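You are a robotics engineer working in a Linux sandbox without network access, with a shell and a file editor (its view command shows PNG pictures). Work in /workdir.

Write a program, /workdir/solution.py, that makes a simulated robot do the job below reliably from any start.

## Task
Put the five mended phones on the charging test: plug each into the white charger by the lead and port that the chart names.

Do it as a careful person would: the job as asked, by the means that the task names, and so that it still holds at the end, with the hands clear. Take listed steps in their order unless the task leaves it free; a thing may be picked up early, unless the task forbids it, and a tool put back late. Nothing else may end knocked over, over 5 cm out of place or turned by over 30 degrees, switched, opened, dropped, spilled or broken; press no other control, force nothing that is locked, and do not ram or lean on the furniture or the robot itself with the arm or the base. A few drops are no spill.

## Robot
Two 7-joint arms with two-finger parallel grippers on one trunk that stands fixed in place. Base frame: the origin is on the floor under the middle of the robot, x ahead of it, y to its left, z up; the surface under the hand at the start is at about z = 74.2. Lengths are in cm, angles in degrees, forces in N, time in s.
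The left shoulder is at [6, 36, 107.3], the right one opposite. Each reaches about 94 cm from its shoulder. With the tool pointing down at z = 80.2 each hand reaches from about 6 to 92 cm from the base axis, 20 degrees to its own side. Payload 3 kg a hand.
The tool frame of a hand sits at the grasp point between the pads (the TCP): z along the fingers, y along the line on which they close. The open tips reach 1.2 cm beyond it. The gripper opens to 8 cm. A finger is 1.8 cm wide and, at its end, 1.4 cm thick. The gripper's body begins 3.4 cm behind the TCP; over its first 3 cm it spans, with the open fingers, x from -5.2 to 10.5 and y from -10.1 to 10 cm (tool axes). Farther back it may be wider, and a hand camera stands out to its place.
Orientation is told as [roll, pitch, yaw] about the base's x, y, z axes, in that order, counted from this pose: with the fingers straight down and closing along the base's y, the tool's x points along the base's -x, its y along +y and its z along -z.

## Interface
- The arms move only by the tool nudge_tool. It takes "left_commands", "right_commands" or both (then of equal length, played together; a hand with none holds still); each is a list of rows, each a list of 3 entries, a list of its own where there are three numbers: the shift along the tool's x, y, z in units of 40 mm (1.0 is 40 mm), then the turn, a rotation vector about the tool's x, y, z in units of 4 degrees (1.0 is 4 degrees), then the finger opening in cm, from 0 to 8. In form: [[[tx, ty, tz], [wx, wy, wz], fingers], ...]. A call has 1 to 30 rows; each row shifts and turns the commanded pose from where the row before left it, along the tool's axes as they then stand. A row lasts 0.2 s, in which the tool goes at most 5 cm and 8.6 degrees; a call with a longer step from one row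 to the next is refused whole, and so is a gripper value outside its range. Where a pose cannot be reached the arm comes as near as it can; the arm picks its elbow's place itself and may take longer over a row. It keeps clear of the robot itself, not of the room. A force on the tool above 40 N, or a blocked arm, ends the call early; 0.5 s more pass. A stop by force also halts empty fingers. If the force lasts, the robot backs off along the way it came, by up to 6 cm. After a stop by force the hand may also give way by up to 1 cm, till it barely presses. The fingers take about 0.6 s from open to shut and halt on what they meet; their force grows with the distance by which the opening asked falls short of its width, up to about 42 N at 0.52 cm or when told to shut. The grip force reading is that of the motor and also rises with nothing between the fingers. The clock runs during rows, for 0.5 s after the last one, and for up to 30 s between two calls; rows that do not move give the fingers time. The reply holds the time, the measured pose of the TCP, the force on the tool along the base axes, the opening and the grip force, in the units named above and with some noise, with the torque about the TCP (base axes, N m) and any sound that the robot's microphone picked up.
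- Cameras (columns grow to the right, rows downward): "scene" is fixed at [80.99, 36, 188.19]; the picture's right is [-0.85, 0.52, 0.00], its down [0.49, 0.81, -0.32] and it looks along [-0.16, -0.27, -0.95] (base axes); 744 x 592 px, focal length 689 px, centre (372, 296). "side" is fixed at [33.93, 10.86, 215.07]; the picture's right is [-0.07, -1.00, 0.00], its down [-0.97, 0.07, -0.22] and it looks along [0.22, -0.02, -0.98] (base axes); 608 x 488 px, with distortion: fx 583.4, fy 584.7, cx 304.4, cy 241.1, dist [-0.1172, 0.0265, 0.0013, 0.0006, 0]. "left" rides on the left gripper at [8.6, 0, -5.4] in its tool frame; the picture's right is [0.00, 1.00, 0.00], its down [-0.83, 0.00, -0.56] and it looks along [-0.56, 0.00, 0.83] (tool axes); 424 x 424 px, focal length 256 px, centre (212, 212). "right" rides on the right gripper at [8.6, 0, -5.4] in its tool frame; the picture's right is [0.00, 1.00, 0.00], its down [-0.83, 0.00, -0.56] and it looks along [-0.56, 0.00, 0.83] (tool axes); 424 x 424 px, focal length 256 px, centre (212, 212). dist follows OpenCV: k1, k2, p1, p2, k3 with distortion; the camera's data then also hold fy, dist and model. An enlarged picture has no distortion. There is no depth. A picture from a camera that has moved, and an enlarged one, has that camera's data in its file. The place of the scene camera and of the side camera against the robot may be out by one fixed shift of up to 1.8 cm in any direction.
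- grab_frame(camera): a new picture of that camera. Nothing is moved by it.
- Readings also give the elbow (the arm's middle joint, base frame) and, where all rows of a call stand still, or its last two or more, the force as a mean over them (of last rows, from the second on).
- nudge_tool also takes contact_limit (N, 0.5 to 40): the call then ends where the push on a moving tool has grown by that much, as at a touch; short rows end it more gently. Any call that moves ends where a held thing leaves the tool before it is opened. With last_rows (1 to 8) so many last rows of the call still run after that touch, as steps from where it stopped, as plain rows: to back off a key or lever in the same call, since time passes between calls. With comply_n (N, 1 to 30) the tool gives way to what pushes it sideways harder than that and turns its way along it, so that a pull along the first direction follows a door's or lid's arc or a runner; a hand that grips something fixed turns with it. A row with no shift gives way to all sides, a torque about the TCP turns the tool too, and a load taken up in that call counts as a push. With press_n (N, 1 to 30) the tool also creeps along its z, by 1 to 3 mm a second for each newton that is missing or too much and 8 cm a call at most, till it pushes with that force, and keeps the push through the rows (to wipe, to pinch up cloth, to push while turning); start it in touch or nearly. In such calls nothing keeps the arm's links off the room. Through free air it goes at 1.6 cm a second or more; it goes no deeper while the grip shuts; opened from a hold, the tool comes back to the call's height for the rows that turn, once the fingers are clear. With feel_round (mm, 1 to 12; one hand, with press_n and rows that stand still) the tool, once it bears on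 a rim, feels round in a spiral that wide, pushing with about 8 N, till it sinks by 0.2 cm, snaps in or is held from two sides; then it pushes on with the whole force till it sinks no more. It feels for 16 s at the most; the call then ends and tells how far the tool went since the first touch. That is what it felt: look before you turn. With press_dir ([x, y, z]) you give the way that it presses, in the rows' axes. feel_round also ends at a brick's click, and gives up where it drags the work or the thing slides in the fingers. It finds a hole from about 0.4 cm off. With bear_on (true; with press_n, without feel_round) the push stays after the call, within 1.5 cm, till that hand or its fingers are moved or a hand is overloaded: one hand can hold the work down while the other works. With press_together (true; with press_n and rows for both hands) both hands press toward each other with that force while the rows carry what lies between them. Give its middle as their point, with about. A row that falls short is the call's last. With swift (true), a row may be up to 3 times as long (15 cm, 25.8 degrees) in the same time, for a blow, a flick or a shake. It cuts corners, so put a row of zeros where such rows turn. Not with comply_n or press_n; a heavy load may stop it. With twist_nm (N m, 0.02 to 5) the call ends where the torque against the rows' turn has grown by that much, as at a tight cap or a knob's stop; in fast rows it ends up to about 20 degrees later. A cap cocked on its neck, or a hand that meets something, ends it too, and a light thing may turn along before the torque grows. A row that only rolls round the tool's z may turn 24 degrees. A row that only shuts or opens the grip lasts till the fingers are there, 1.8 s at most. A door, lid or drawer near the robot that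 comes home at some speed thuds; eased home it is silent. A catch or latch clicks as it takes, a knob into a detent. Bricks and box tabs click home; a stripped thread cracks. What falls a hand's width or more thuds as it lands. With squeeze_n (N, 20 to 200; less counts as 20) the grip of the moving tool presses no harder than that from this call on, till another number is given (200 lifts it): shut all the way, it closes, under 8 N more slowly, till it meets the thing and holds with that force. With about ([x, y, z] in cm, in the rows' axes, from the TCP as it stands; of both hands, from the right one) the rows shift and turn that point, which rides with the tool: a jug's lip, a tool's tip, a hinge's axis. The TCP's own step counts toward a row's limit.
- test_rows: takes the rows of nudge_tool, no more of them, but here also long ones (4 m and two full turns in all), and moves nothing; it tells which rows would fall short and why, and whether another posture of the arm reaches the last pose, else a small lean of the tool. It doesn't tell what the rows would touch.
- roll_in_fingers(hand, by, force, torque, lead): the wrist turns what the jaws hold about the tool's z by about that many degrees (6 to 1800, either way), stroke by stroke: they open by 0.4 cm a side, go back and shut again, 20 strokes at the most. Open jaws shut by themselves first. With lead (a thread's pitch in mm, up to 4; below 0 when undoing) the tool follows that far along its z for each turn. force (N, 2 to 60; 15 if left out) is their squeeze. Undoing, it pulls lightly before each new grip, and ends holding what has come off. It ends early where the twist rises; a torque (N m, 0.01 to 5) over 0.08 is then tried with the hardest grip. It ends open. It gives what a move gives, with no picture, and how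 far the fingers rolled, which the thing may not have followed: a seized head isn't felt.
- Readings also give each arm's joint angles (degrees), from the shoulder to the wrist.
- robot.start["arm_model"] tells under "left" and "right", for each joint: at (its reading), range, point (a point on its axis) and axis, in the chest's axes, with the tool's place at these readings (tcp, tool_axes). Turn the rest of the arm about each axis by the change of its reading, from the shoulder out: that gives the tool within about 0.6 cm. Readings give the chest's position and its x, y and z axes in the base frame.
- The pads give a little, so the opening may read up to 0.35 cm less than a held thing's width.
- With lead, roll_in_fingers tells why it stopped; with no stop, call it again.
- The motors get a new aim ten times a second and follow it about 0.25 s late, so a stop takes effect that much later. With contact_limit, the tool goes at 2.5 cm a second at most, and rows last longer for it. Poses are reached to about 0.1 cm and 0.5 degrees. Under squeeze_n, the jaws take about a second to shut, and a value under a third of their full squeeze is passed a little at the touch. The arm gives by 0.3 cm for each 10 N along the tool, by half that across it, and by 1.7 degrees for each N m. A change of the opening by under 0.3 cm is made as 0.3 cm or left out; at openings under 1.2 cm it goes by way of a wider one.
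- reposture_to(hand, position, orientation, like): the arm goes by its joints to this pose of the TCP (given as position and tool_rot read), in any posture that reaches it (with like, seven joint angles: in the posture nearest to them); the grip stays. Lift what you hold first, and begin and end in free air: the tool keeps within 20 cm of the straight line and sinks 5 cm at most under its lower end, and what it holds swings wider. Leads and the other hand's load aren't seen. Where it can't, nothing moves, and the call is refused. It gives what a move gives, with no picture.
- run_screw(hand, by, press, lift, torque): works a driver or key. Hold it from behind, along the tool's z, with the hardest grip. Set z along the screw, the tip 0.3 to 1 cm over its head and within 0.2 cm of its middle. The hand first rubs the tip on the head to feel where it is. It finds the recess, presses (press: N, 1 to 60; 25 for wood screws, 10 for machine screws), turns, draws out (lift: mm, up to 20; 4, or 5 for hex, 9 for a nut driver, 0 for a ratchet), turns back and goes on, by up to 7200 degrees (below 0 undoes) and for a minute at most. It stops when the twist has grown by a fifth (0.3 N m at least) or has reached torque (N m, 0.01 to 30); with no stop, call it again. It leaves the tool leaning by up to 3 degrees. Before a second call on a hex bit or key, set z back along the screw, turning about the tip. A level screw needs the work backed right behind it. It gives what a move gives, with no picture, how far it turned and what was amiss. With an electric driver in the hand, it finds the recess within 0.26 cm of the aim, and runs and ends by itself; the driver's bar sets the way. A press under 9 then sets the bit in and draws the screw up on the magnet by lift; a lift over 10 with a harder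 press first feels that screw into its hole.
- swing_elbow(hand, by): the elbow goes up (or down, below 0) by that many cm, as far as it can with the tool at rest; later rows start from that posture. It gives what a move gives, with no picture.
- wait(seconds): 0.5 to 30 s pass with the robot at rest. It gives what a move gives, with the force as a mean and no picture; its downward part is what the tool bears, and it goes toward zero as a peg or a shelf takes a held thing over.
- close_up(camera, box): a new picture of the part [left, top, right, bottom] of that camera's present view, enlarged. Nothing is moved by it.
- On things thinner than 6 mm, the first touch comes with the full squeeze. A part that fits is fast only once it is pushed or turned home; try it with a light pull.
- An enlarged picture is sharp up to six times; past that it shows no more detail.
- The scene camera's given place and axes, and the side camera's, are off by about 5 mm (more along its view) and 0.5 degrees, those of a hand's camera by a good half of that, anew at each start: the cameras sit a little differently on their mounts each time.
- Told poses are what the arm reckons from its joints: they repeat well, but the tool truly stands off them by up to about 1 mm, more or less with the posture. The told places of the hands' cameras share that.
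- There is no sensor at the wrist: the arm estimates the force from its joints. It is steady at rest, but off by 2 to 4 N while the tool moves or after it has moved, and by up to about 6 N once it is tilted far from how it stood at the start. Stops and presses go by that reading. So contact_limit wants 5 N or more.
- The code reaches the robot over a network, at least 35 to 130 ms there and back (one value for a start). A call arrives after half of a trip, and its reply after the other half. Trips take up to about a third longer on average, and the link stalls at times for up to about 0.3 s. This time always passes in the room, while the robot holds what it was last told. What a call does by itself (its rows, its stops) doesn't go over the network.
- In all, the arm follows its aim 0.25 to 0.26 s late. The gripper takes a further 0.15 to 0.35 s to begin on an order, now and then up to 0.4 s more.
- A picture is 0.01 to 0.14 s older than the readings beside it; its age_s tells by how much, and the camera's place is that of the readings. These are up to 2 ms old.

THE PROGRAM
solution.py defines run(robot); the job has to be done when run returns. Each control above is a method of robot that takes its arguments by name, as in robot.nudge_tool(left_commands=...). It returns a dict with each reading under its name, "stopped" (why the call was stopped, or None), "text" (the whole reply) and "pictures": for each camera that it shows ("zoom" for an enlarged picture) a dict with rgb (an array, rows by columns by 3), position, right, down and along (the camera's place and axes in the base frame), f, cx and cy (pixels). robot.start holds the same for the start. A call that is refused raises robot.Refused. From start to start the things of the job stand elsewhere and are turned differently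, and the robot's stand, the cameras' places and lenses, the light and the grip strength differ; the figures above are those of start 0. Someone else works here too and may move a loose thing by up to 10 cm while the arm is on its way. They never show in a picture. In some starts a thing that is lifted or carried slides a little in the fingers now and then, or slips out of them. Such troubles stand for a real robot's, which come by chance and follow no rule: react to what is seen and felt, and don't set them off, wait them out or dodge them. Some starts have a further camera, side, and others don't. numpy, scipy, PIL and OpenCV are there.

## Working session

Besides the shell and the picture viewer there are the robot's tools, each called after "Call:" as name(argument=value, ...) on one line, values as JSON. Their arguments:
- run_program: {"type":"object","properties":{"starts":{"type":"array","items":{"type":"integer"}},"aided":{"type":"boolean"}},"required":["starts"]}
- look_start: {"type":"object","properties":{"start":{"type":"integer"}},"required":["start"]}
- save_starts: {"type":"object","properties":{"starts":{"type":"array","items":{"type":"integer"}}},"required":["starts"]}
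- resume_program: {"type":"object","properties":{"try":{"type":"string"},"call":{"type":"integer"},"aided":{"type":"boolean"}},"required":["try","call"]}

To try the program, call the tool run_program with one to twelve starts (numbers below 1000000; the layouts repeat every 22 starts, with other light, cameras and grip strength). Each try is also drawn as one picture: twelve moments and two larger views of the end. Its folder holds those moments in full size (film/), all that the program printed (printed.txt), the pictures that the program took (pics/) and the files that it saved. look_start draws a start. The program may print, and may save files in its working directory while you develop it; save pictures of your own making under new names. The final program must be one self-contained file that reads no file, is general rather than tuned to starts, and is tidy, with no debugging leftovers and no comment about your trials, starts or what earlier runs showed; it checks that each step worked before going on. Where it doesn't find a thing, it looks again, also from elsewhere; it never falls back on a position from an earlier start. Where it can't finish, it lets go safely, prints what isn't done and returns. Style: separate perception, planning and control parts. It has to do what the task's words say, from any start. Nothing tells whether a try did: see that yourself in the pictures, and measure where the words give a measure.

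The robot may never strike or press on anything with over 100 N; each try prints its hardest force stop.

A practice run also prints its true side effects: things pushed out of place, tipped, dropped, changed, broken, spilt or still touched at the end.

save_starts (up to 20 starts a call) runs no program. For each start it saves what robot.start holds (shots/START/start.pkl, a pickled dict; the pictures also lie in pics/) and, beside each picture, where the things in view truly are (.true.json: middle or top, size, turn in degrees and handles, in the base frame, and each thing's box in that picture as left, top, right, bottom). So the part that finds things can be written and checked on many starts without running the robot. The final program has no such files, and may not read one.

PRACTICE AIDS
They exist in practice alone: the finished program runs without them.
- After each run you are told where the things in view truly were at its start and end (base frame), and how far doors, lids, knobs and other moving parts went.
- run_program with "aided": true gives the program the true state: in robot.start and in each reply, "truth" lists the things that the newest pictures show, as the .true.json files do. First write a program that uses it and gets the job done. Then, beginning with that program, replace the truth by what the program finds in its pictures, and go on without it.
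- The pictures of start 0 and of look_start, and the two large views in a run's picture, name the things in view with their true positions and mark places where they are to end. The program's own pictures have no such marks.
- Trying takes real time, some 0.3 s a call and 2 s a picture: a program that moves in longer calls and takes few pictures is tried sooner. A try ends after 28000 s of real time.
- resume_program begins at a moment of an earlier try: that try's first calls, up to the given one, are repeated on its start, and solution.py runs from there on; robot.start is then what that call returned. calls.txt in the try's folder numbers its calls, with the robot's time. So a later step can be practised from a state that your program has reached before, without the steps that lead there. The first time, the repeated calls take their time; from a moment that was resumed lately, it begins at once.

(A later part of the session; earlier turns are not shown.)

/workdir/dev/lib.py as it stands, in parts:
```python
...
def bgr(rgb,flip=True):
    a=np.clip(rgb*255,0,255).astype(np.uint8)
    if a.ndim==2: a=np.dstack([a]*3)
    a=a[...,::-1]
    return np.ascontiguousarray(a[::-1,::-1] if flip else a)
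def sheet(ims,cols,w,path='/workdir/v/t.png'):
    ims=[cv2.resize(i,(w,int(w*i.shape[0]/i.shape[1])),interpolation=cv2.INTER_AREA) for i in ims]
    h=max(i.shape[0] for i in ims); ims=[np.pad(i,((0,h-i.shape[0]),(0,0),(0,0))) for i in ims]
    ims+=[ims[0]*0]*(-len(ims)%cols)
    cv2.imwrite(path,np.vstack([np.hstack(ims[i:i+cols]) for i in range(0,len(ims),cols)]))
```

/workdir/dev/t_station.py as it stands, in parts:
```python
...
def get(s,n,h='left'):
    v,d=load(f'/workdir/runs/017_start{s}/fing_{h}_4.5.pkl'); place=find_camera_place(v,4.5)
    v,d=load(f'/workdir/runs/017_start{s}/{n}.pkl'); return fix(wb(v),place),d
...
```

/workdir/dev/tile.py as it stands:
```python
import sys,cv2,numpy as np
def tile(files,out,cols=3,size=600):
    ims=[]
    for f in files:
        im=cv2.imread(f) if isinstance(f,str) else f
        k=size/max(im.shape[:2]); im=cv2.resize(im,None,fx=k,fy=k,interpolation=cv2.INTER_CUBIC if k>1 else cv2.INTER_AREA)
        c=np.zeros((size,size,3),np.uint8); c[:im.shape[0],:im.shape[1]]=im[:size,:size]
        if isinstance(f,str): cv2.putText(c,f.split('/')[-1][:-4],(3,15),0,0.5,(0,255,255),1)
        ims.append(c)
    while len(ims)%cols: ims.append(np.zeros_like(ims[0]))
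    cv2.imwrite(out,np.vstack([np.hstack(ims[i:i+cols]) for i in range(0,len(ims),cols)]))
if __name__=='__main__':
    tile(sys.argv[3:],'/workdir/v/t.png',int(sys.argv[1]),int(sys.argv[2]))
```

```bash
cd /workdir; ls -la . src dev; cat src/a_head.py src/b_view.py
```

```text
.:
total 48
drwxr-xr-x  9 agent agent 4096 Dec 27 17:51 .
drwxr-xr-x 22 root  root  4096 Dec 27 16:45 ..
drwxr-xr-x  2 agent agent 4096 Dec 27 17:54 dev
drwxr-xr-x  2 agent agent 4096 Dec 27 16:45 pics
drwxr-xr-x 44 agent agent 4096 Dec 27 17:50 runs
drwxr-xr-x 24 agent agent 4096 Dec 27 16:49 shots
-rw-r--r--  1 agent agent 5824 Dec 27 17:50 solution.py
drwxr-xr-x  2 agent agent 4096 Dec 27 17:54 src
drwxr-xr-x  3 agent agent 4096 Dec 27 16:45 start0
drwxr-xr-x  2 agent agent 4096 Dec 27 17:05 v

dev:
total 64
drwxr-xr-x 2 agent agent 4096 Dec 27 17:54 .
drwxr-xr-x 9 agent agent 4096 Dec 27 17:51 ..
-rw-r--r-- 1 agent agent 5131 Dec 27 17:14 aided.py
-rw-r--r-- 1 agent agent 4398 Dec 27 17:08 base.py
-rw-r--r-- 1 agent agent 2183 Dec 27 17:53 fing.py
-rw-r--r-- 1 agent agent 1835 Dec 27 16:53 geo1.py
-rw-r--r-- 1 agent agent  964 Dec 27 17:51 lib.py
-rw-r--r-- 1 agent agent  808 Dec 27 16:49 mont.py
-rw-r--r-- 1 agent agent  878 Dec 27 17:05 ortho.py
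-rw-r--r-- 1 agent agent  386 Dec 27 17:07 show.py
-rw-r--r-- 1 agent agent 1331 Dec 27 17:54 t_station.py
-rw-r--r-- 1 agent agent  728 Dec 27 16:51 tile.py
-rw-r--r-- 1 agent agent  701 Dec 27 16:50 tr.py
-rw-r--r-- 1 agent agent  416 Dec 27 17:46 ww.py

src:
total 32
drwxr-xr-x 2 agent agent 4096 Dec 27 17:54 .
drwxr-xr-x 9 agent agent 4096 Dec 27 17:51 ..
-rw-r--r-- 1 agent agent 2748 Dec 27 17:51 a_head.py
-rw-r--r-- 1 agent agent 4931 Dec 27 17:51 b_view.py
-rw-r--r-- 1 agent agent 9391 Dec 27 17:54 c_station.py
"""Plug the five mended phones into the test charger as the chart says.

The program reads the chart, puts the large plug of every lead into its port of the
charger and then the other plug into its phone, and checks all ten at the end.  A plug
that the hand cannot get at is first laid somewhere better.

Lengths are in cm, angles in degrees, and places are in the base frame.
"""
import re
from dataclasses import dataclass

import cv2
import numpy as np
from scipy import ndimage, optimize
from scipy.spatial import cKDTree
from scipy.spatial.transform import Rotation

HANDS = ("left", "right")
LEADS = 5

# Sizes of the equipment.
MAT_Z = 74.2
MAT_THICKNESS = 0.2
CORD_THICKNESS = 0.35
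CORD_LENGTH = 30.0
PHONE_TOP = MAT_Z + 6.3
PHONE_PORT_Z = MAT_Z + 5.85
CHARGER_TOP = MAT_Z + 4.1
CHARGER_PORT_Z = MAT_Z + 2.12
PHONE_PORTS = ((0.74, 0.30), (0.92, 0.34))
CHARGER_PORTS = ((1.26, 0.52),)


@dataclass(frozen=True)
class PlugKind:
    """The moulded body of a plug and the metal that stands out of it."""
    name: str
    length: float
    width: float
    height: float
    metal: float


LARGE = PlugKind("large", 2.4, 1.6, 0.8, 0.9)
SMALL = PlugKind("small", 2.1, 1.2, 0.7, 0.65)
KINDS = (LARGE, SMALL)


class Trouble(Exception):
    """A step did not work out."""


def heading_vector(heading):
    """The level unit vector, or vectors, with that heading."""
    angle = np.radians(heading)
    return np.stack([np.cos(angle), np.sin(angle)], axis=-1)


def heading_of(vector):
    return float(np.degrees(np.arctan2(vector[1], vector[0])))


def wrap(angle):
    return (angle + 180.0) % 360.0 - 180.0


def lift(xy, z):
    """Points of the plane, put at a height."""
    xy = np.asarray(xy, float)[..., :2]
    return np.concatenate([xy, np.broadcast_to(z, xy.shape[:-1])[..., None]], axis=-1)


def tool_axes(pitch, yaw, roll=0.0):
    """The tool's x, y and z, as columns, for an orientation as the robot tells it."""
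    turn = Rotation.from_euler("xyz", [roll, pitch, yaw], degrees=True)
    return turn.as_matrix() @ np.diag([-1.0, 1.0, -1.0])


def grid(*ranges):
    """All combinations of the given values, one to a row."""
    return np.stack(np.meshgrid(*ranges, indexing="ij"), axis=-1).reshape(-1, len(ranges))


def span(half, step):
    count = int(round(half / step))
    return np.arange(-count, count + 1) * step


def climb(score, start, stages):
    """Search ever finer grids round the best point; a stage lists (half, step) per axis."""
    best, value = np.asarray(start, float), -np.inf
    for stage in stages:
        trials = best + grid(*(span(half, step) for half, step in stage))
        values = score(trials)
        best, value = trials[np.argmax(values)], float(np.max(values))
    return best, value


# ======================================================================== perception

def sample(image, pixels):
    """The image's values at (column, row) pairs."""
    flat = np.asarray(pixels, np.float32).reshape(-1, 2)
    padded = np.pad(flat, ((0, -len(flat) % 512), (0, 0))).reshape(-1, 512, 2)
    values = cv2.remap(image, padded, None, cv2.INTER_LINEAR, borderMode=cv2.BORDER_REPLICATE)
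    values = values.reshape((-1,) + image.shape[2:])[:len(flat)]
    return values.reshape(np.shape(pixels)[:-1] + image.shape[2:])


def blur(image, sigma):
    return cv2.GaussianBlur(image, (0, 0), sigma)


def disc(diameter):
    size = int(round(diameter)) | 1
    return cv2.getStructuringElement(cv2.MORPH_ELLIPSE, (size, size))


def blobs(mask, least):
    """The (column, row) pairs of each connected part with at least that many pixels."""
    count, labels, stats, _ = cv2.connectedComponentsWithStats(mask.astype(np.uint8))
    found = []
    for label in range(1, count):
        left, top, width, height, area = stats[label]
        if area >= least:
            rows, columns = np.nonzero(labels[top:top + height, left:left + width] == label)
            found.append(np.column_stack([columns + left, rows + top]))
    return found


def chroma(rgb):
    """Colour as a complex number: its angle is the hue and its size the saturation."""
    red, green, blue = np.moveaxis(np.asarray(rgb), -1, 0)
    return (red - (green + blue) / 2 + 0.866j * (green - blue)) / (np.max(rgb, axis=-1) + 0.06)


def log_grey(rgb):
    return np.log(np.mean(rgb, axis=-1) + 0.04).astype(np.float32)


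def white_of(rgb):
    """The colour cast of a picture, from its bright and nearly grey parts."""
    pixels = rgb[::3, ::3].reshape(-1, 3)
    pixels = pixels[(np.abs(chroma(pixels)) < 0.3) & (pixels.max(axis=1) < 0.98)]
    pixels = pixels[pixels.sum(axis=1) >= np.percentile(pixels.sum(axis=1), 80)]
    return np.median(pixels / pixels.mean(axis=1, keepdims=True), axis=0)


@dataclass
class View:
    """A picture with its camera; the rows of axes are right, down and along."""
    rgb: np.ndarray
    position: np.ndarray
    axes: np.ndarray
    focal: float
    centre: np.ndarray

    @classmethod
    def of(cls, picture):
        return cls(np.asarray(picture["rgb"], np.float32) / 255,
                   np.array(picture["position"], float),
                   np.array([picture[key] for key in ("right", "down", "along")], float),
                   float(picture["f"]), np.array([picture["cx"], picture["cy"]]) - 0.5)

    @classmethod
    def joined(cls, whole, tiles):
        """One sharp view from enlarged parts, each brought to the exposure of the whole."""
        zoom = tiles[0].focal / whole.focal
        size = np.round(np.array(whole.rgb.shape[1::-1]) * zoom).astype(int)
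        rgb = cv2.resize(whole.rgb, tuple(size), interpolation=cv2.INTER_CUBIC)
        centre = (whole.centre + 0.5) * zoom - 0.5
        for tile in tiles:
            left, top = np.maximum(np.round(centre - tile.centre).astype(int), 0)
            part = rgb[top:top + tile.rgb.shape[0], left:left + tile.rgb.shape[1]]
            fine = tile.rgb[:part.shape[0], :part.shape[1]]
            ratio = (part[::4, ::4] + 0.01) / (fine[::4, ::4] + 0.01)
            part[:] = fine * np.median(ratio.reshape(-1, 3), axis=0)
        return cls(np.clip(rgb, 0, None), whole.position, whole.axes, tiles[0].focal, centre)

    def pixels(self, points):
        local = (np.asarray(points, float) - self.position) @ self.axes.T
        return self.centre + self.focal * local[..., :2] / np.maximum(local[..., 2:], 0.1)

    def rays(self, pixels):
        return lift((np.asarray(pixels, float) - self.centre) / self.focal, 1.0) @ self.axes

    def shows(self, points):
        pixels = self.pixels(points)
        return np.all((pixels >= 0) & (pixels < self.rgb.shape[1::-1]), axis=-1)

    def at_height(self, points, z):
        """Where the lines of sight through those points meet another height."""
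        rays = np.asarray(points, float) - self.position
        return self.position + rays * (z - self.position[2]) / rays[..., 2:]


class Plan:
    """A view redrawn from straight above for one height: rows run along x, columns along y."""

    def __init__(self, view, z, low, high, scale):
        self.view, self.z, self.low, self.scale = view, z, np.asarray(low, float), scale
        xs, ys = (np.arange(a, b, 1 / scale) for a, b in zip(low, high))
        self.xy = grid(xs, ys).reshape(len(xs), len(ys), 2)
        points = lift(self.xy, z)
        self.seen = view.shows(points)
        self.rgb = sample(view.rgb, view.pixels(points))

    def pixels(self, xy):
        return ((np.asarray(xy)[..., :2] - self.low) * self.scale)[..., ::-1]

    def places(self, pixels):
        return np.asarray(pixels)[..., ::-1] / self.scale + self.low

    def read(self, image, xy):
        return sample(image, self.pixels(xy))
```

```bash
cd /workdir; cat src/c_station.py; cat dev/lib.py dev/t_station.py
```

```text
CAMERA_PLACE = np.array([8.6, 0.0, -5.4])
CAMERA_AXES = np.array([[0, 1, 0], [-0.8273, 0, -0.5618], [-0.5618, 0, 0.8273]])


def in_tool_frame(view, camera_place):
    """The view of a hand's camera, with places counted in that hand's tool frame."""
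    return View(view.rgb, camera_place, CAMERA_AXES, view.focal, view.centre)


def find_camera_place(view, opening):
    """Where a hand's camera truly sits on the tool, from the outline of the black pads."""
    near, far, thickness, top, tip = 0.88, -0.84, 0.934, -0.538, 0.977
    edges = []
    for side in (-1, 1):
        for z in np.linspace(top + 0.2, tip - 0.25, 10):
            edges.append(((near, side * (opening / 2 + thickness), z), (0, side, 0)))
        for y in opening / 2 + np.linspace(0.3, 0.7, 5):
            edges.append(((near, side * y, tip), (0, 0, 1)))
            edges.append(((far, side * y, top), (0, 0, -1)))
    points, outward = np.array(edges).transpose(1, 0, 2)
    view = in_tool_frame(view, CAMERA_PLACE)
    grey = blur(log_grey(view.rgb), 1.0)

    def contrast(shifts, gap):
        moved = points - (shifts @ CAMERA_AXES)[:, None]
        outside = sample(grey, view.pixels(moved + gap * outward))
        return np.tanh(1.5 * (outside - sample(grey, view.pixels(moved - gap * outward)))).mean(axis=1)

    rough, score = climb(lambda s: contrast(s, 0.06), np.zeros(3), [[(0.8, 0.05), (0.8, 0.05), (1.4, 0.1)]])
    shift, _ = climb(lambda s: contrast(s, 0.02), rough, [[(0.08, 0.01), (0.08, 0.01), (0.2, 0.02)]])
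    if score < 0.55:
        raise Trouble("the finger pads do not show clearly")
    return CAMERA_PLACE + shift @ CAMERA_AXES


@dataclass
class Phone:
    """The middle of a phone's front end, and the phone's colour."""
    front: np.ndarray
    colour: np.ndarray


@dataclass
class Station:
    """The rack of phones with the charger before it; its heading points into the ports."""
    origin: np.ndarray
    heading: float
    phones: list

    def local(self, xy):
        """Base places as (out, aside): how far before the phones, and how far to the left."""
        offset = np.asarray(xy, float)[..., :2] - self.origin
        return np.stack([-offset @ heading_vector(self.heading),
                         offset @ heading_vector(self.heading + 90)], axis=-1)

    def place(self, out, aside):
        return (self.origin - np.multiply.outer(out, heading_vector(self.heading))
                + np.multiply.outer(aside, heading_vector(self.heading + 90)))


def evenly_in_line(points, tolerance):
    """Whether points, taken in their order, stand in a straight and evenly spaced row."""
    index = np.arange(len(points))
    step, first = np.polyfit(index, points, 1)
    return np.abs(first + index[:, None] * step - points).max() < tolerance


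def find_station(view):
    """Find the row of phones by their coloured backs."""
    plan = Plan(view, PHONE_TOP, view.position[:2] + (-5, -45), view.position[:2] + (65, 45), 8)
    rgb = blur(plan.rgb, 0.8)
    colour = chroma(rgb)
    change = sum(np.abs(slope) for slope in np.gradient(colour))
    backs = plan.seen & (np.abs(colour) > 0.22) & (rgb.max(axis=-1) > 0.2 * np.percentile(rgb, 95))
    cores = cv2.morphologyEx((backs & (change < 0.06)).astype(np.uint8), cv2.MORPH_OPEN, disc(5))
    phones = []
    for blob in blobs(cores, 15 * plan.scale ** 2):
        xy = plan.places(blob)
        length, width = np.percentile(xy, 99, axis=0) - np.percentile(xy, 1, axis=0)
        if not (4.5 < width < 7.8 and length < 16):
            continue
        tint = np.median(rgb[blob[:, 1], blob[:, 0]], axis=0)
        middle = np.median(xy[:, 1])
        strip = grid(xy[:, 0].min() + span(4, 0.05), middle + span(2.2, 0.2)).reshape(161, -1, 2)
        alike = np.abs(chroma(plan.read(rgb, strip)) - chroma(tint)) < 0.55 * abs(chroma(tint))
        edge = strip[np.argmax(alike.mean(axis=1) > 0.5), 0, 0]
        front = view.at_height([edge, middle, PHONE_TOP], PHONE_TOP - 0.8)[0]
        phones.append(Phone(np.array([front, middle]), tint))
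    for first in phones:
        row = [phone for phone in phones if abs(phone.front[0] - first.front[0]) < 5
               and -0.1 < first.front[1] - phone.front[1] < 34]
        row.sort(key=lambda phone: -phone.front[1])
        fronts = np.array([phone.front for phone in row])
        if len(row) == LEADS and evenly_in_line(fronts, 1.2):
            along = np.polyfit(np.arange(LEADS), fronts, 1)[0]
            return Station(fronts.mean(axis=0), heading_of(along) + 90, row)
    raise Trouble("the five phones are not in view")


def ink_of(grey, size):
    """How much darker each pixel is than the paper round it, from 0 to 1."""
    paper = cv2.morphologyEx(grey, cv2.MORPH_CLOSE, disc(size))
    return 1 - grey / np.maximum(paper, 1e-3), paper


def glyph(blob):
    """An upright printed sign, brought to one size so that signs can be compared."""
    blob = blob - blob.min(axis=0)
    patch = np.zeros(blob.max(axis=0)[::-1] + 1, np.float32)
    patch[blob[:, 1], blob[:, 0]] = 1
    patch = blur(cv2.resize(patch, (24, 32), interpolation=cv2.INTER_AREA), 1.5)
    return (patch - patch.mean()).ravel() / np.linalg.norm(patch - patch.mean())


def find_charger_numbers(view, station):
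    """The numbers on the charger's top: the glyph of each and the place of the port under it."""
    scale, number_to_face = 25, 1.25
    outs, asides = np.arange(0, 10, 1 / scale), np.arange(14, -14, -1 / scale)
    xy = station.place(outs[:, None], asides[None, :])
    grey = blur(sample(view.rgb, view.pixels(lift(xy, CHARGER_TOP))).mean(axis=-1), 1.0)
    ink, paper = ink_of(grey, scale)
    signs = [blob for blob in blobs((ink > 0.42) & (paper > 0.7 * np.percentile(paper, 92)), 150)
             if 1.2 < np.ptp(blob[:, 1]) / scale < 2.8 and 0.5 < np.ptp(blob[:, 0]) / scale < 2.2]
    signs = sorted(sorted(signs, key=len)[-LEADS:], key=lambda blob: blob[0, 0])
    middles = np.array([(blob.min(axis=0) + blob.max(axis=0)) / 2 / scale for blob in signs])
    if len(signs) < LEADS or not evenly_in_line(middles, 0.4):
        raise Trouble("the numbers on the charger cannot be read")
    step, first = np.polyfit(np.arange(LEADS), middles, 1)
    middles = first + np.arange(LEADS)[:, None] * step
    ports = station.place(middles[:, 1] + number_to_face, asides[0] - middles[:, 0])
    return [glyph(blob) for blob in signs], lift(ports, CHARGER_PORT_Z)


def find_chart_marks(rgb):
    """The coloured marks printed on white: upright ones for phones, lying ones for leads."""
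    saturation, grey = np.abs(chroma(rgb)), rgb.mean(axis=-1)
    white = (saturation < 0.16) & (grey > 0.6 * np.percentile(grey, 97))
    coloured = cv2.morphologyEx((saturation > 0.24).astype(np.uint8), cv2.MORPH_OPEN, disc(5))
    upright, lying = [], []
    for blob in blobs(coloured, 80):
        low, high = blob.min(axis=0), blob.max(axis=0)
        width, height = high - low
        rim = cv2.convexHull(blob)[:, 0] - blob.mean(axis=0)
        rim = blob.mean(axis=0) + rim * (1 + 5 / np.linalg.norm(rim, axis=1, keepdims=True))
        if len(blob) < 3000 and sample(white.astype(np.float32), rim).mean() > 0.6:
            if height > 0.9 * width:
                upright.append(blob)
            elif width > 1.8 * height:
                lying.append(blob)
    return upright, lying


def read_chart(view):
    """The rows of the chart, each as (phone's colour, lead's colour, glyph of the port)."""
    rgb = blur(np.ascontiguousarray(view.rgb[::-1, ::-1]), 0.8)
    upright, lying = find_chart_marks(rgb)
    swatches = np.array(sorted((blob.mean(axis=0) for blob in upright), key=lambda p: p[1]))
    if len(swatches) != LEADS or not evenly_in_line(swatches, 12):
        raise Trouble("the rows of the chart are not in view")
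    pitch = np.linalg.norm(swatches[-1] - swatches[0]) / (LEADS - 1)
    found, printed = list(swatches), [(0, row) for row in range(LEADS)]
    for blob in lying:
        across = np.linalg.svd(blob - blob.mean(axis=0), full_matrices=False)[2][1]
        misses = np.abs((blob.mean(axis=0) - swatches) @ across)
        if misses.min() < 0.4 * pitch:
            found.append(blob.mean(axis=0))
            printed.append((1, np.argmin(misses)))
    if len(set(printed)) < 2 * LEADS - 1:
        raise Trouble("the leads on the chart cannot be made out")
    to_picture = cv2.findHomography(np.float32(printed), np.float32(found))[0]

    def cell(columns, rows):
        points = grid(rows, columns)[None, :, ::-1].copy()
        pixels = cv2.perspectiveTransform(points, to_picture)
        return sample(rgb, pixels).reshape(len(rows), len(columns), 3)

    rows = []
    for row in range(LEADS):
        phone, lead = (np.median(cell(x + span(0.02, 0.01), row + span(0.06, 0.03)), axis=(0, 1))
                       for x in (0, 1))
        ink, _ = ink_of(cell(np.arange(1.55, 2.2, 0.004), row + span(0.7, 0.018)).mean(axis=-1), 25)
        marks = cv2.morphologyEx((ink > 0.45).astype(np.uint8), cv2.MORPH_OPEN, np.ones((4, 2)))
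        signs = [blob for blob in blobs(marks, 150) if 0.45 < np.ptp(blob[:, 1]) * 0.018 < 1.0
                 and abs(blob[:, 1].mean() / len(ink) - 0.5) < 0.2 and np.ptp(blob[:, 0]) < 50]
        if not signs:
            raise Trouble("a port's number on the chart cannot be read")
        rows.append((phone, lead, glyph(max(signs, key=lambda blob: blob[:, 0].mean()))))
    return rows


import glob,pickle,sys,time
exec(''.join(open(f).read() for f in sorted(glob.glob('/workdir/src/[a-z]_*.py'))))
def load(path):
    d=pickle.load(open(path,'rb'))
    whole=View.of(d['full']); tiles=[View.of(t) for t in d['tiles']]
    v=View.joined(whole,tiles) if len(tiles)>1 else tiles[0]
    d['whole']=whole; d['T']={t['name']:t for t in d['truth'] or []}
    return v,d
S17=[23,25,27,30,34,39,41,42]
def bgr(rgb,flip=True):
    a=np.clip(rgb*255,0,255).astype(np.uint8)
    if a.ndim==2: a=np.dstack([a]*3)
    a=a[...,::-1]
    return np.ascontiguousarray(a[::-1,::-1] if flip else a)
def sheet(ims,cols,w,path='/workdir/v/t.png'):
    ims=[cv2.resize(i,(w,int(w*i.shape[0]/i.shape[1])),interpolation=cv2.INTER_AREA) for i in ims]
    h=max(i.shape[0] for i in ims); ims=[np.pad(i,((0,h-i.shape[0]),(0,0),(0,0))) for i in ims]
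    ims+=[ims[0]*0]*(-len(ims)%cols)
    cv2.imwrite(path,np.vstack([np.hstack(ims[i:i+cols]) for i in range(0,len(ims),cols)]))
from lib import *
def wb(v): v.rgb=(v.rgb/white_of(v.rgb)).astype(np.float32); return v
def fix(v,place):
    R=v.axes.T@CAMERA_AXES; v.position=v.position+R@(place-CAMERA_PLACE); return v
def get(s,n,h='left'):
    v,d=load(f'/workdir/runs/017_start{s}/fing_{h}_4.5.pkl'); place=find_camera_place(v,4.5)
    v,d=load(f'/workdir/runs/017_start{s}/{n}.pkl'); return fix(wb(v),place),d
if __name__=='__main__':
 for s in S17:
    print(s,[((find_camera_place(load(f'/workdir/runs/017_start{s}/fing_{h}_{f}.pkl')[0],f)-CAMERA_PLACE)@CAMERA_AXES.T).round(2) for h in HANDS for f in(2.4,4.5)])
    v,d=get(s,'station')
    try:
        st=find_station(v); print('  ',st.origin.round(2),round(st.heading,1),np.round([p.front for p in st.phones],1).tolist())
        v,d=get(s,'charger'); gl,ports=find_charger_numbers(v,st); print('  ',ports[:,:2].round(2).tolist())
        v,d=get(s,'chart'); rows=read_chart(v)
        M=np.array([[r[2]@g for g in gl] for r in rows]); print('  ',M.argmax(1)+1,M.max(1).round(2),np.sort(M,1)[:,-2].round(2))
        C=np.array([[abs(chroma(r[0])-chroma(p.colour)) for p in st.phones] for r in rows]); print('  ',C.argmin(1),C.min(1).round(2),np.sort(C,1)[:,1].round(2),[(round(abs(chroma(r[1])),2),int(np.degrees(np.angle(chroma(r[1]))))) for r in rows])
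    except Trouble as e: print('  TROUBLE',e)
```

```bash
cd /workdir; cat dev/base.py; cat solution.py; cat dev/tr.py dev/ortho.py
```

```text
import time, pickle
import numpy as np, cv2
from scipy.spatial.transform import Rotation as Rot
DOWN = np.diag([-1.0, 1.0, -1.0])
def rpy(r,p,y): return Rot.from_euler('xyz',[r,p,y],degrees=True).as_matrix()@DOWN
class Bot:
    def __init__(s, robot):
        s.r=robot; s.last=robot.start; s.n=0
    def pose(s,h):
        return np.array(s.last[h+'_position'],float), rpy(*s.last[h+'_tool_rot'])
    def rows(s,p,R,p1,R1,f,step=4.0,turn=7.5):
        rv=Rot.from_matrix(R.T@R1).as_rotvec()
        n=int(max(1,np.ceil(np.linalg.norm(p1-p)/step),np.ceil(np.degrees(np.linalg.norm(rv))/turn)))
        out=[]
        for i in range(n):
            Ri=R@Rot.from_rotvec(rv*i/n).as_matrix()
            out.append([(Ri.T@(p1-p)/n/4).tolist(),(np.degrees(rv)/n/4).tolist(),f])
        return out
    def go(s,h,p1,R1=None,f=8,step=4.0,turn=7.5,**k):
        p,R=s.pose(h)
        if R1 is None: R1=R
        rows=s.rows(p,R,np.array(p1,float),R1,f,step,turn)
        for i in range(0,len(rows),30):
            t=time.time()
            s.last=s.r.nudge_tool(**{h+'_commands':rows[i:i+30]},**k)
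            L=s.last
            print('go',h,np.round(p1,2),'->',L[h+'_position'],L[h+'_tool_rot'],'F',L[h+'_force'],'open',L[h+'_opening'],L[h+'_grip_force'],L['stopped'],'t',L['t'],list(L.get('pictures',{})),'%.1fs'%(time.time()-t))
            if L['stopped']: break
        return s.last
    def snap(s,cam,name,box=None):
        t=time.time()
        r=s.r.grab_frame(camera=cam) if box is None else s.r.close_up(camera=cam,box=[int(b) for b in box])
        pic=r['pictures'][cam if box is None else 'zoom']
        cv2.imwrite(name+'.png',pic['rgb'][...,::-1].copy())
        pickle.dump((pic,{k:v for k,v in s.last.items() if k not in('pictures',)}),open(name+'.pkl','wb'))
        print('snap',name,pic['rgb'].shape,pic['f'],pic['cx'],pic['cy'],pic['position'],list(r.keys())[:30] if s.n==0 else '','%.1fs'%(time.time()-t)); s.n+=1
        return pic
def proj(pic,P):
    d=np.asarray(P,float)-pic['position']; z=d@pic['along']
    return np.stack([pic['cx']+pic['f']*(d@pic['right'])/z,pic['cy']+pic['f']*(d@pic['down'])/z],-1)
def ray(pic,uv):
    v=pic['along']+pic['right']*(uv[0]-pic['cx'])/pic['f']+pic['down']*(uv[1]-pic['cy'])/pic['f']
    return v/np.linalg.norm(v)
def campic(b,h):
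    p,R=b.pose(h)
    return dict(position=p+R@[8.6,0,-5.4],right=R@[0,1,0],down=R@[-.8273,0,-.5618],along=R@[-.5618,0,.8273],f=256.3,cx=212,cy=212)
def zoom(b,h,P,name,half=35):
    u=proj(campic(b,h),P); u=np.clip(u,half,424-half)
    return b.snap(h,name,[u[0]-half,u[1]-half,u[0]+half,u[1]+half])
def truth(b,cam='scene',key=None):
    r=b.r.grab_frame(camera=cam)
    T={t['name']:t for t in r['truth']}
    if key:
        for n,t in T.items():
            if key in n: print('   T',{k:v for k,v in t.items() if k!='size'})
    return T
def fine(b,h,p,R,f,n=3):
    for i in range(n):
        b.go(h,p,R,f)
        q,Q=b.pose(h)
        if np.linalg.norm(q-p)<.03: break
def both(b,pl,Rl,pr,Rr,f=8):
    a=b.rows(*b.pose('left'),np.array(pl,float),Rl,f); c=b.rows(*b.pose('right'),np.array(pr,float),Rr,f)
    n=max(len(a),len(c)); Z=[[[0,0,0],[0,0,0],f]]
    b.last=b.r.nudge_tool(left_commands=a+Z*(n-len(a)),right_commands=c+Z*(n-len(c)))
def hires(b,cam,name,k=2):
    s=424//k; tiles=[]
    for j in range(k):
        row=[]
        for i in range(k):
            p=b.r.close_up(camera=cam,box=[i*s,j*s,(i+1)*s,(j+1)*s])['pictures']['zoom']; row.append(p['rgb'])
            if i==j==0: first=p
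        tiles.append(np.hstack(row))
    pic=dict(first,rgb=np.vstack(tiles))
    cv2.imwrite(name+'.png',pic['rgb'][...,::-1].copy())
    pickle.dump((pic,{k:v for k,v in b.last.items() if k not in('pictures',)}),open(name+'.pkl','wb'))
    return pic
def grip(b,h,f,n=3,**k):
    b.last=b.r.nudge_tool(**{h+'_commands':[[[0,0,0],[0,0,0],f]]*n},**k); print('grip',b.last[h+'_opening'],b.last[h+'_grip_force'],b.last['stopped'])
def extra(L):
    return [l for l in L['text'].split('\n') if not l.startswith(('left_','right_','t:','chest')) and 'joints allow' not in l]
def rel(b,h,v,f,n=1,rot=None,**k):
    p,R=b.pose(h)
    w=[0,0,0] if rot is None else (R.T@np.array(rot)/4/n).tolist()
    b.last=L=b.r.nudge_tool(**{h+'_commands':[[(R.T@np.array(v)/4/n).tolist(),w,f]]*n},**k)
    print('rel',v,L[h+'_position'],L[h+'_tool_rot'],'F',L[h+'_force'],L[h+'_opening'],[e[:150] for e in extra(L)])
import time, pickle
import numpy as np, cv2
from scipy.spatial.transform import Rotation as Rot
DOWN = np.diag([-1.0, 1.0, -1.0])
def rpy(r,p,y): return Rot.from_euler('xyz',[r,p,y],degrees=True).as_matrix()@DOWN
class Bot:
    def __init__(s, robot):
        s.r=robot; s.last=robot.start; s.n=0
    def pose(s,h):
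        return np.array(s.last[h+'_position'],float), rpy(*s.last[h+'_tool_rot'])
    def rows(s,p,R,p1,R1,f,step=4.0,turn=7.5):
        rv=Rot.from_matrix(R.T@R1).as_rotvec()
        n=int(max(1,np.ceil(np.linalg.norm(p1-p)/step),np.ceil(np.degrees(np.linalg.norm(rv))/turn)))
        out=[]
        for i in range(n):
            Ri=R@Rot.from_rotvec(rv*i/n).as_matrix()
            out.append([(Ri.T@(p1-p)/n/4).tolist(),(np.degrees(rv)/n/4).tolist(),f])
        return out
    def go(s,h,p1,R1=None,f=8,step=4.0,turn=7.5,**k):
        p,R=s.pose(h)
        if R1 is None: R1=R
        rows=s.rows(p,R,np.array(p1,float),R1,f,step,turn)
        for i in range(0,len(rows),30):
            t=time.time()
            s.last=s.r.nudge_tool(**{h+'_commands':rows[i:i+30]},**k)
            L=s.last
            print('go',h,np.round(p1,2),'->',L[h+'_position'],L[h+'_tool_rot'],'F',L[h+'_force'],'open',L[h+'_opening'],L[h+'_grip_force'],L['stopped'],'t',L['t'],list(L.get('pictures',{})),'%.1fs'%(time.time()-t))
            if L['stopped']: break
        return s.last
    def snap(s,cam,name,box=None):
        t=time.time()
        r=s.r.grab_frame(camera=cam) if box is None else s.r.close_up(camera=cam,box=[int(b) for b in box])
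        pic=r['pictures'][cam if box is None else 'zoom']
        cv2.imwrite(name+'.png',pic['rgb'][...,::-1].copy())
        pickle.dump((pic,{k:v for k,v in s.last.items() if k not in('pictures',)}),open(name+'.pkl','wb'))
        print('snap',name,pic['rgb'].shape,pic['f'],pic['cx'],pic['cy'],pic['position'],list(r.keys())[:30] if s.n==0 else '','%.1fs'%(time.time()-t)); s.n+=1
        return pic
def proj(pic,P):
    d=np.asarray(P,float)-pic['position']; z=d@pic['along']
    return np.stack([pic['cx']+pic['f']*(d@pic['right'])/z,pic['cy']+pic['f']*(d@pic['down'])/z],-1)
def ray(pic,uv):
    v=pic['along']+pic['right']*(uv[0]-pic['cx'])/pic['f']+pic['down']*(uv[1]-pic['cy'])/pic['f']
    return v/np.linalg.norm(v)
def campic(b,h):
    p,R=b.pose(h)
    return dict(position=p+R@[8.6,0,-5.4],right=R@[0,1,0],down=R@[-.8273,0,-.5618],along=R@[-.5618,0,.8273],f=256.3,cx=212,cy=212)
def zoom(b,h,P,name,half=35):
    u=proj(campic(b,h),P); u=np.clip(u,half,424-half)
    return b.snap(h,name,[u[0]-half,u[1]-half,u[0]+half,u[1]+half])
def truth(b,cam='scene',key=None):
    r=b.r.grab_frame(camera=cam)
    T={t['name']:t for t in r['truth']}
    if key:
        for n,t in T.items():
            if key in n: print('   T',{k:v for k,v in t.items() if k!='size'})
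    return T
def fine(b,h,p,R,f,n=3):
    for i in range(n):
        b.go(h,p,R,f)
        q,Q=b.pose(h)
        if np.linalg.norm(q-p)<.03: break
def both(b,pl,Rl,pr,Rr,f=8):
    a=b.rows(*b.pose('left'),np.array(pl,float),Rl,f); c=b.rows(*b.pose('right'),np.array(pr,float),Rr,f)
    n=max(len(a),len(c)); Z=[[[0,0,0],[0,0,0],f]]
    b.last=b.r.nudge_tool(left_commands=a+Z*(n-len(a)),right_commands=c+Z*(n-len(c)))
def hires(b,cam,name,k=2):
    s=424//k; tiles=[]
    for j in range(k):
        row=[]
        for i in range(k):
            p=b.r.close_up(camera=cam,box=[i*s,j*s,(i+1)*s,(j+1)*s])['pictures']['zoom']; row.append(p['rgb'])
            if i==j==0: first=p
        tiles.append(np.hstack(row))
    pic=dict(first,rgb=np.vstack(tiles))
    cv2.imwrite(name+'.png',pic['rgb'][...,::-1].copy())
    pickle.dump((pic,{k:v for k,v in b.last.items() if k not in('pictures',)}),open(name+'.pkl','wb'))
    return pic
def grip(b,h,f,n=3,**k):
    b.last=b.r.nudge_tool(**{h+'_commands':[[[0,0,0],[0,0,0],f]]*n},**k); print('grip',b.last[h+'_opening'],b.last[h+'_grip_force'],b.last['stopped'])
def extra(L):
    return [l for l in L['text'].split('\n') if not l.startswith(('left_','right_','t:','chest')) and 'joints allow' not in l]
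def rel(b,h,v,f,n=1,rot=None,**k):
    p,R=b.pose(h)
    w=[0,0,0] if rot is None else (R.T@np.array(rot)/4/n).tolist()
    b.last=L=b.r.nudge_tool(**{h+'_commands':[[(R.T@np.array(v)/4/n).tolist(),w,f]]*n},**k)
    print('rel',v,L[h+'_position'],L[h+'_tool_rot'],'F',L[h+'_force'],L[h+'_opening'],[e[:150] for e in extra(L)])
import io,contextlib
def Q(f,*a,**k):
    with contextlib.redirect_stdout(io.StringIO()): return f(*a,**k)
def raw(b,cam,name,k,box=None):
    r=b.r.grab_frame(camera=cam); full=r['pictures'][cam]; tiles=[]
    if box is not None: tiles=[b.r.close_up(camera=cam,box=box)['pictures']['zoom']]
    else:
        e=[round(424*i/k) for i in range(k+1)]
        for j in range(k):
            for i in range(k):
                s=142 if k==3 else 424//k; x,y=min(e[i],424-s),min(e[j],424-s)
                tiles.append(b.r.close_up(camera=cam,box=[x,y,x+s,y+s])['pictures']['zoom'])
    pickle.dump(dict(full=full,tiles=tiles,state={k:v for k,v in b.last.items() if k!='pictures'},truth=r.get('truth'),hand=cam),open(name+'.pkl','wb'))
def run(robot):
    b=Bot(robot)
    both(b,[36,30,100],rpy(0,10,0),[36,-30,100],rpy(0,10,0),2.4); 
    for f in (2.4,4.5):
        b.last=robot.nudge_tool(left_commands=[[[0,0,0],[0,0,0],f]]*3,right_commands=[[[0,0,0],[0,0,0],f]]*3)
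        for h in('left','right'): raw(b,h,f'fing_{h}_{f}',1,[112,224,312,424])
    Q(b.go,'right',[35,-36,105],rpy(0,0,0))
    Q(b.go,'left',[52,6,112],rpy(0,-5,0)); raw(b,'left','station',2)
    Q(b.go,'left',[60,6,96],rpy(0,0,0)); raw(b,'left','charger',2)
    Q(b.go,'left',[66,6,104],rpy(0,-35,0)); raw(b,'left','chart',2)
    Q(b.go,'left',[53,8,112],rpy(0,22,0),0); raw(b,'left','survey',3)
    print(b.last['left_position'],b.last['left_joint angles'])
import json,glob
def truth(s):
    T={}
    for f in sorted(glob.glob(f'/workdir/shots/{s}/pics/*.true.json')):
        for t in json.load(open(f))['things']: T[t['name']]=t
    return T
if __name__=='__main__':
    names=set()
    for s in range(22):
        T=truth(s); names|=set(T)
        o=f'{s}: '
        p=T.get('mended phone'); 
        if p: o+=f"ph {p['centre']} {p['yaw']} | "
        for c in ['green','red','yellow','white','blue']:
            for n,t in T.items():
                if c in n and 'plug' in n: o+=f"{n[0]}{c[0]} {t['centre'][0]:.0f},{t['centre'][1]:.0f},{t['centre'][2]:.1f},{t['yaw']:.0f}{'' if t['tilt']==90 else ' T%d'%t['tilt']}; "
        print(o)
    print(names)
import sys,glob; sys.path.insert(0,'/workdir/dev')
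from base import *
from tile import tile
def LD(s,n): return pickle.load(open(glob.glob(f'/workdir/runs/00[78]_start{s}/{n}.pkl')[0],'rb'))[0]
def ortho(pic,z,x0=33,x1=96,y0=-40,y1=50,k=10):
    X,Y=np.meshgrid(np.arange(x1,x0,-1/k),np.arange(y1,y0,-1/k),indexing='ij')
    u=proj(pic,np.stack([X,Y,np.full_like(X,z)],-1)).astype(np.float32)-.5
    return cv2.remap(pic['rgb'],u[...,0],u[...,1],cv2.INTER_LINEAR)
if __name__=='__main__':
  ims=[]
  for s in range(22):
    a=ortho(LD(s,'L0'),74.5); c=ortho(LD(s,'R0'),74.5); a[:,480:]=c[:,480:]
    a=cv2.resize(a[...,::-1],(640,448),interpolation=cv2.INTER_AREA); cv2.putText(a,str(s),(5,25),0,1,(0,255,255),2); ims.append(a)
  ims+= [ims[0]*0]*2
  for g in range(2):
    cv2.imwrite(f'/workdir/v/o{g}.png',np.vstack([np.hstack(ims[g*12+i:g*12+i+3]) for i in range(0,12,3)]))
```

```bash
cd /workdir/dev; cat > t2.py <<'E'
from t_station import *
ims=[]
for s in [23,27,30,39,41,42]:
    v,d=get(s,'station')
    ims.append(bgr(v.rgb))
sheet(ims,3,600)
E
python t2.py
```

```text
(no output)
```

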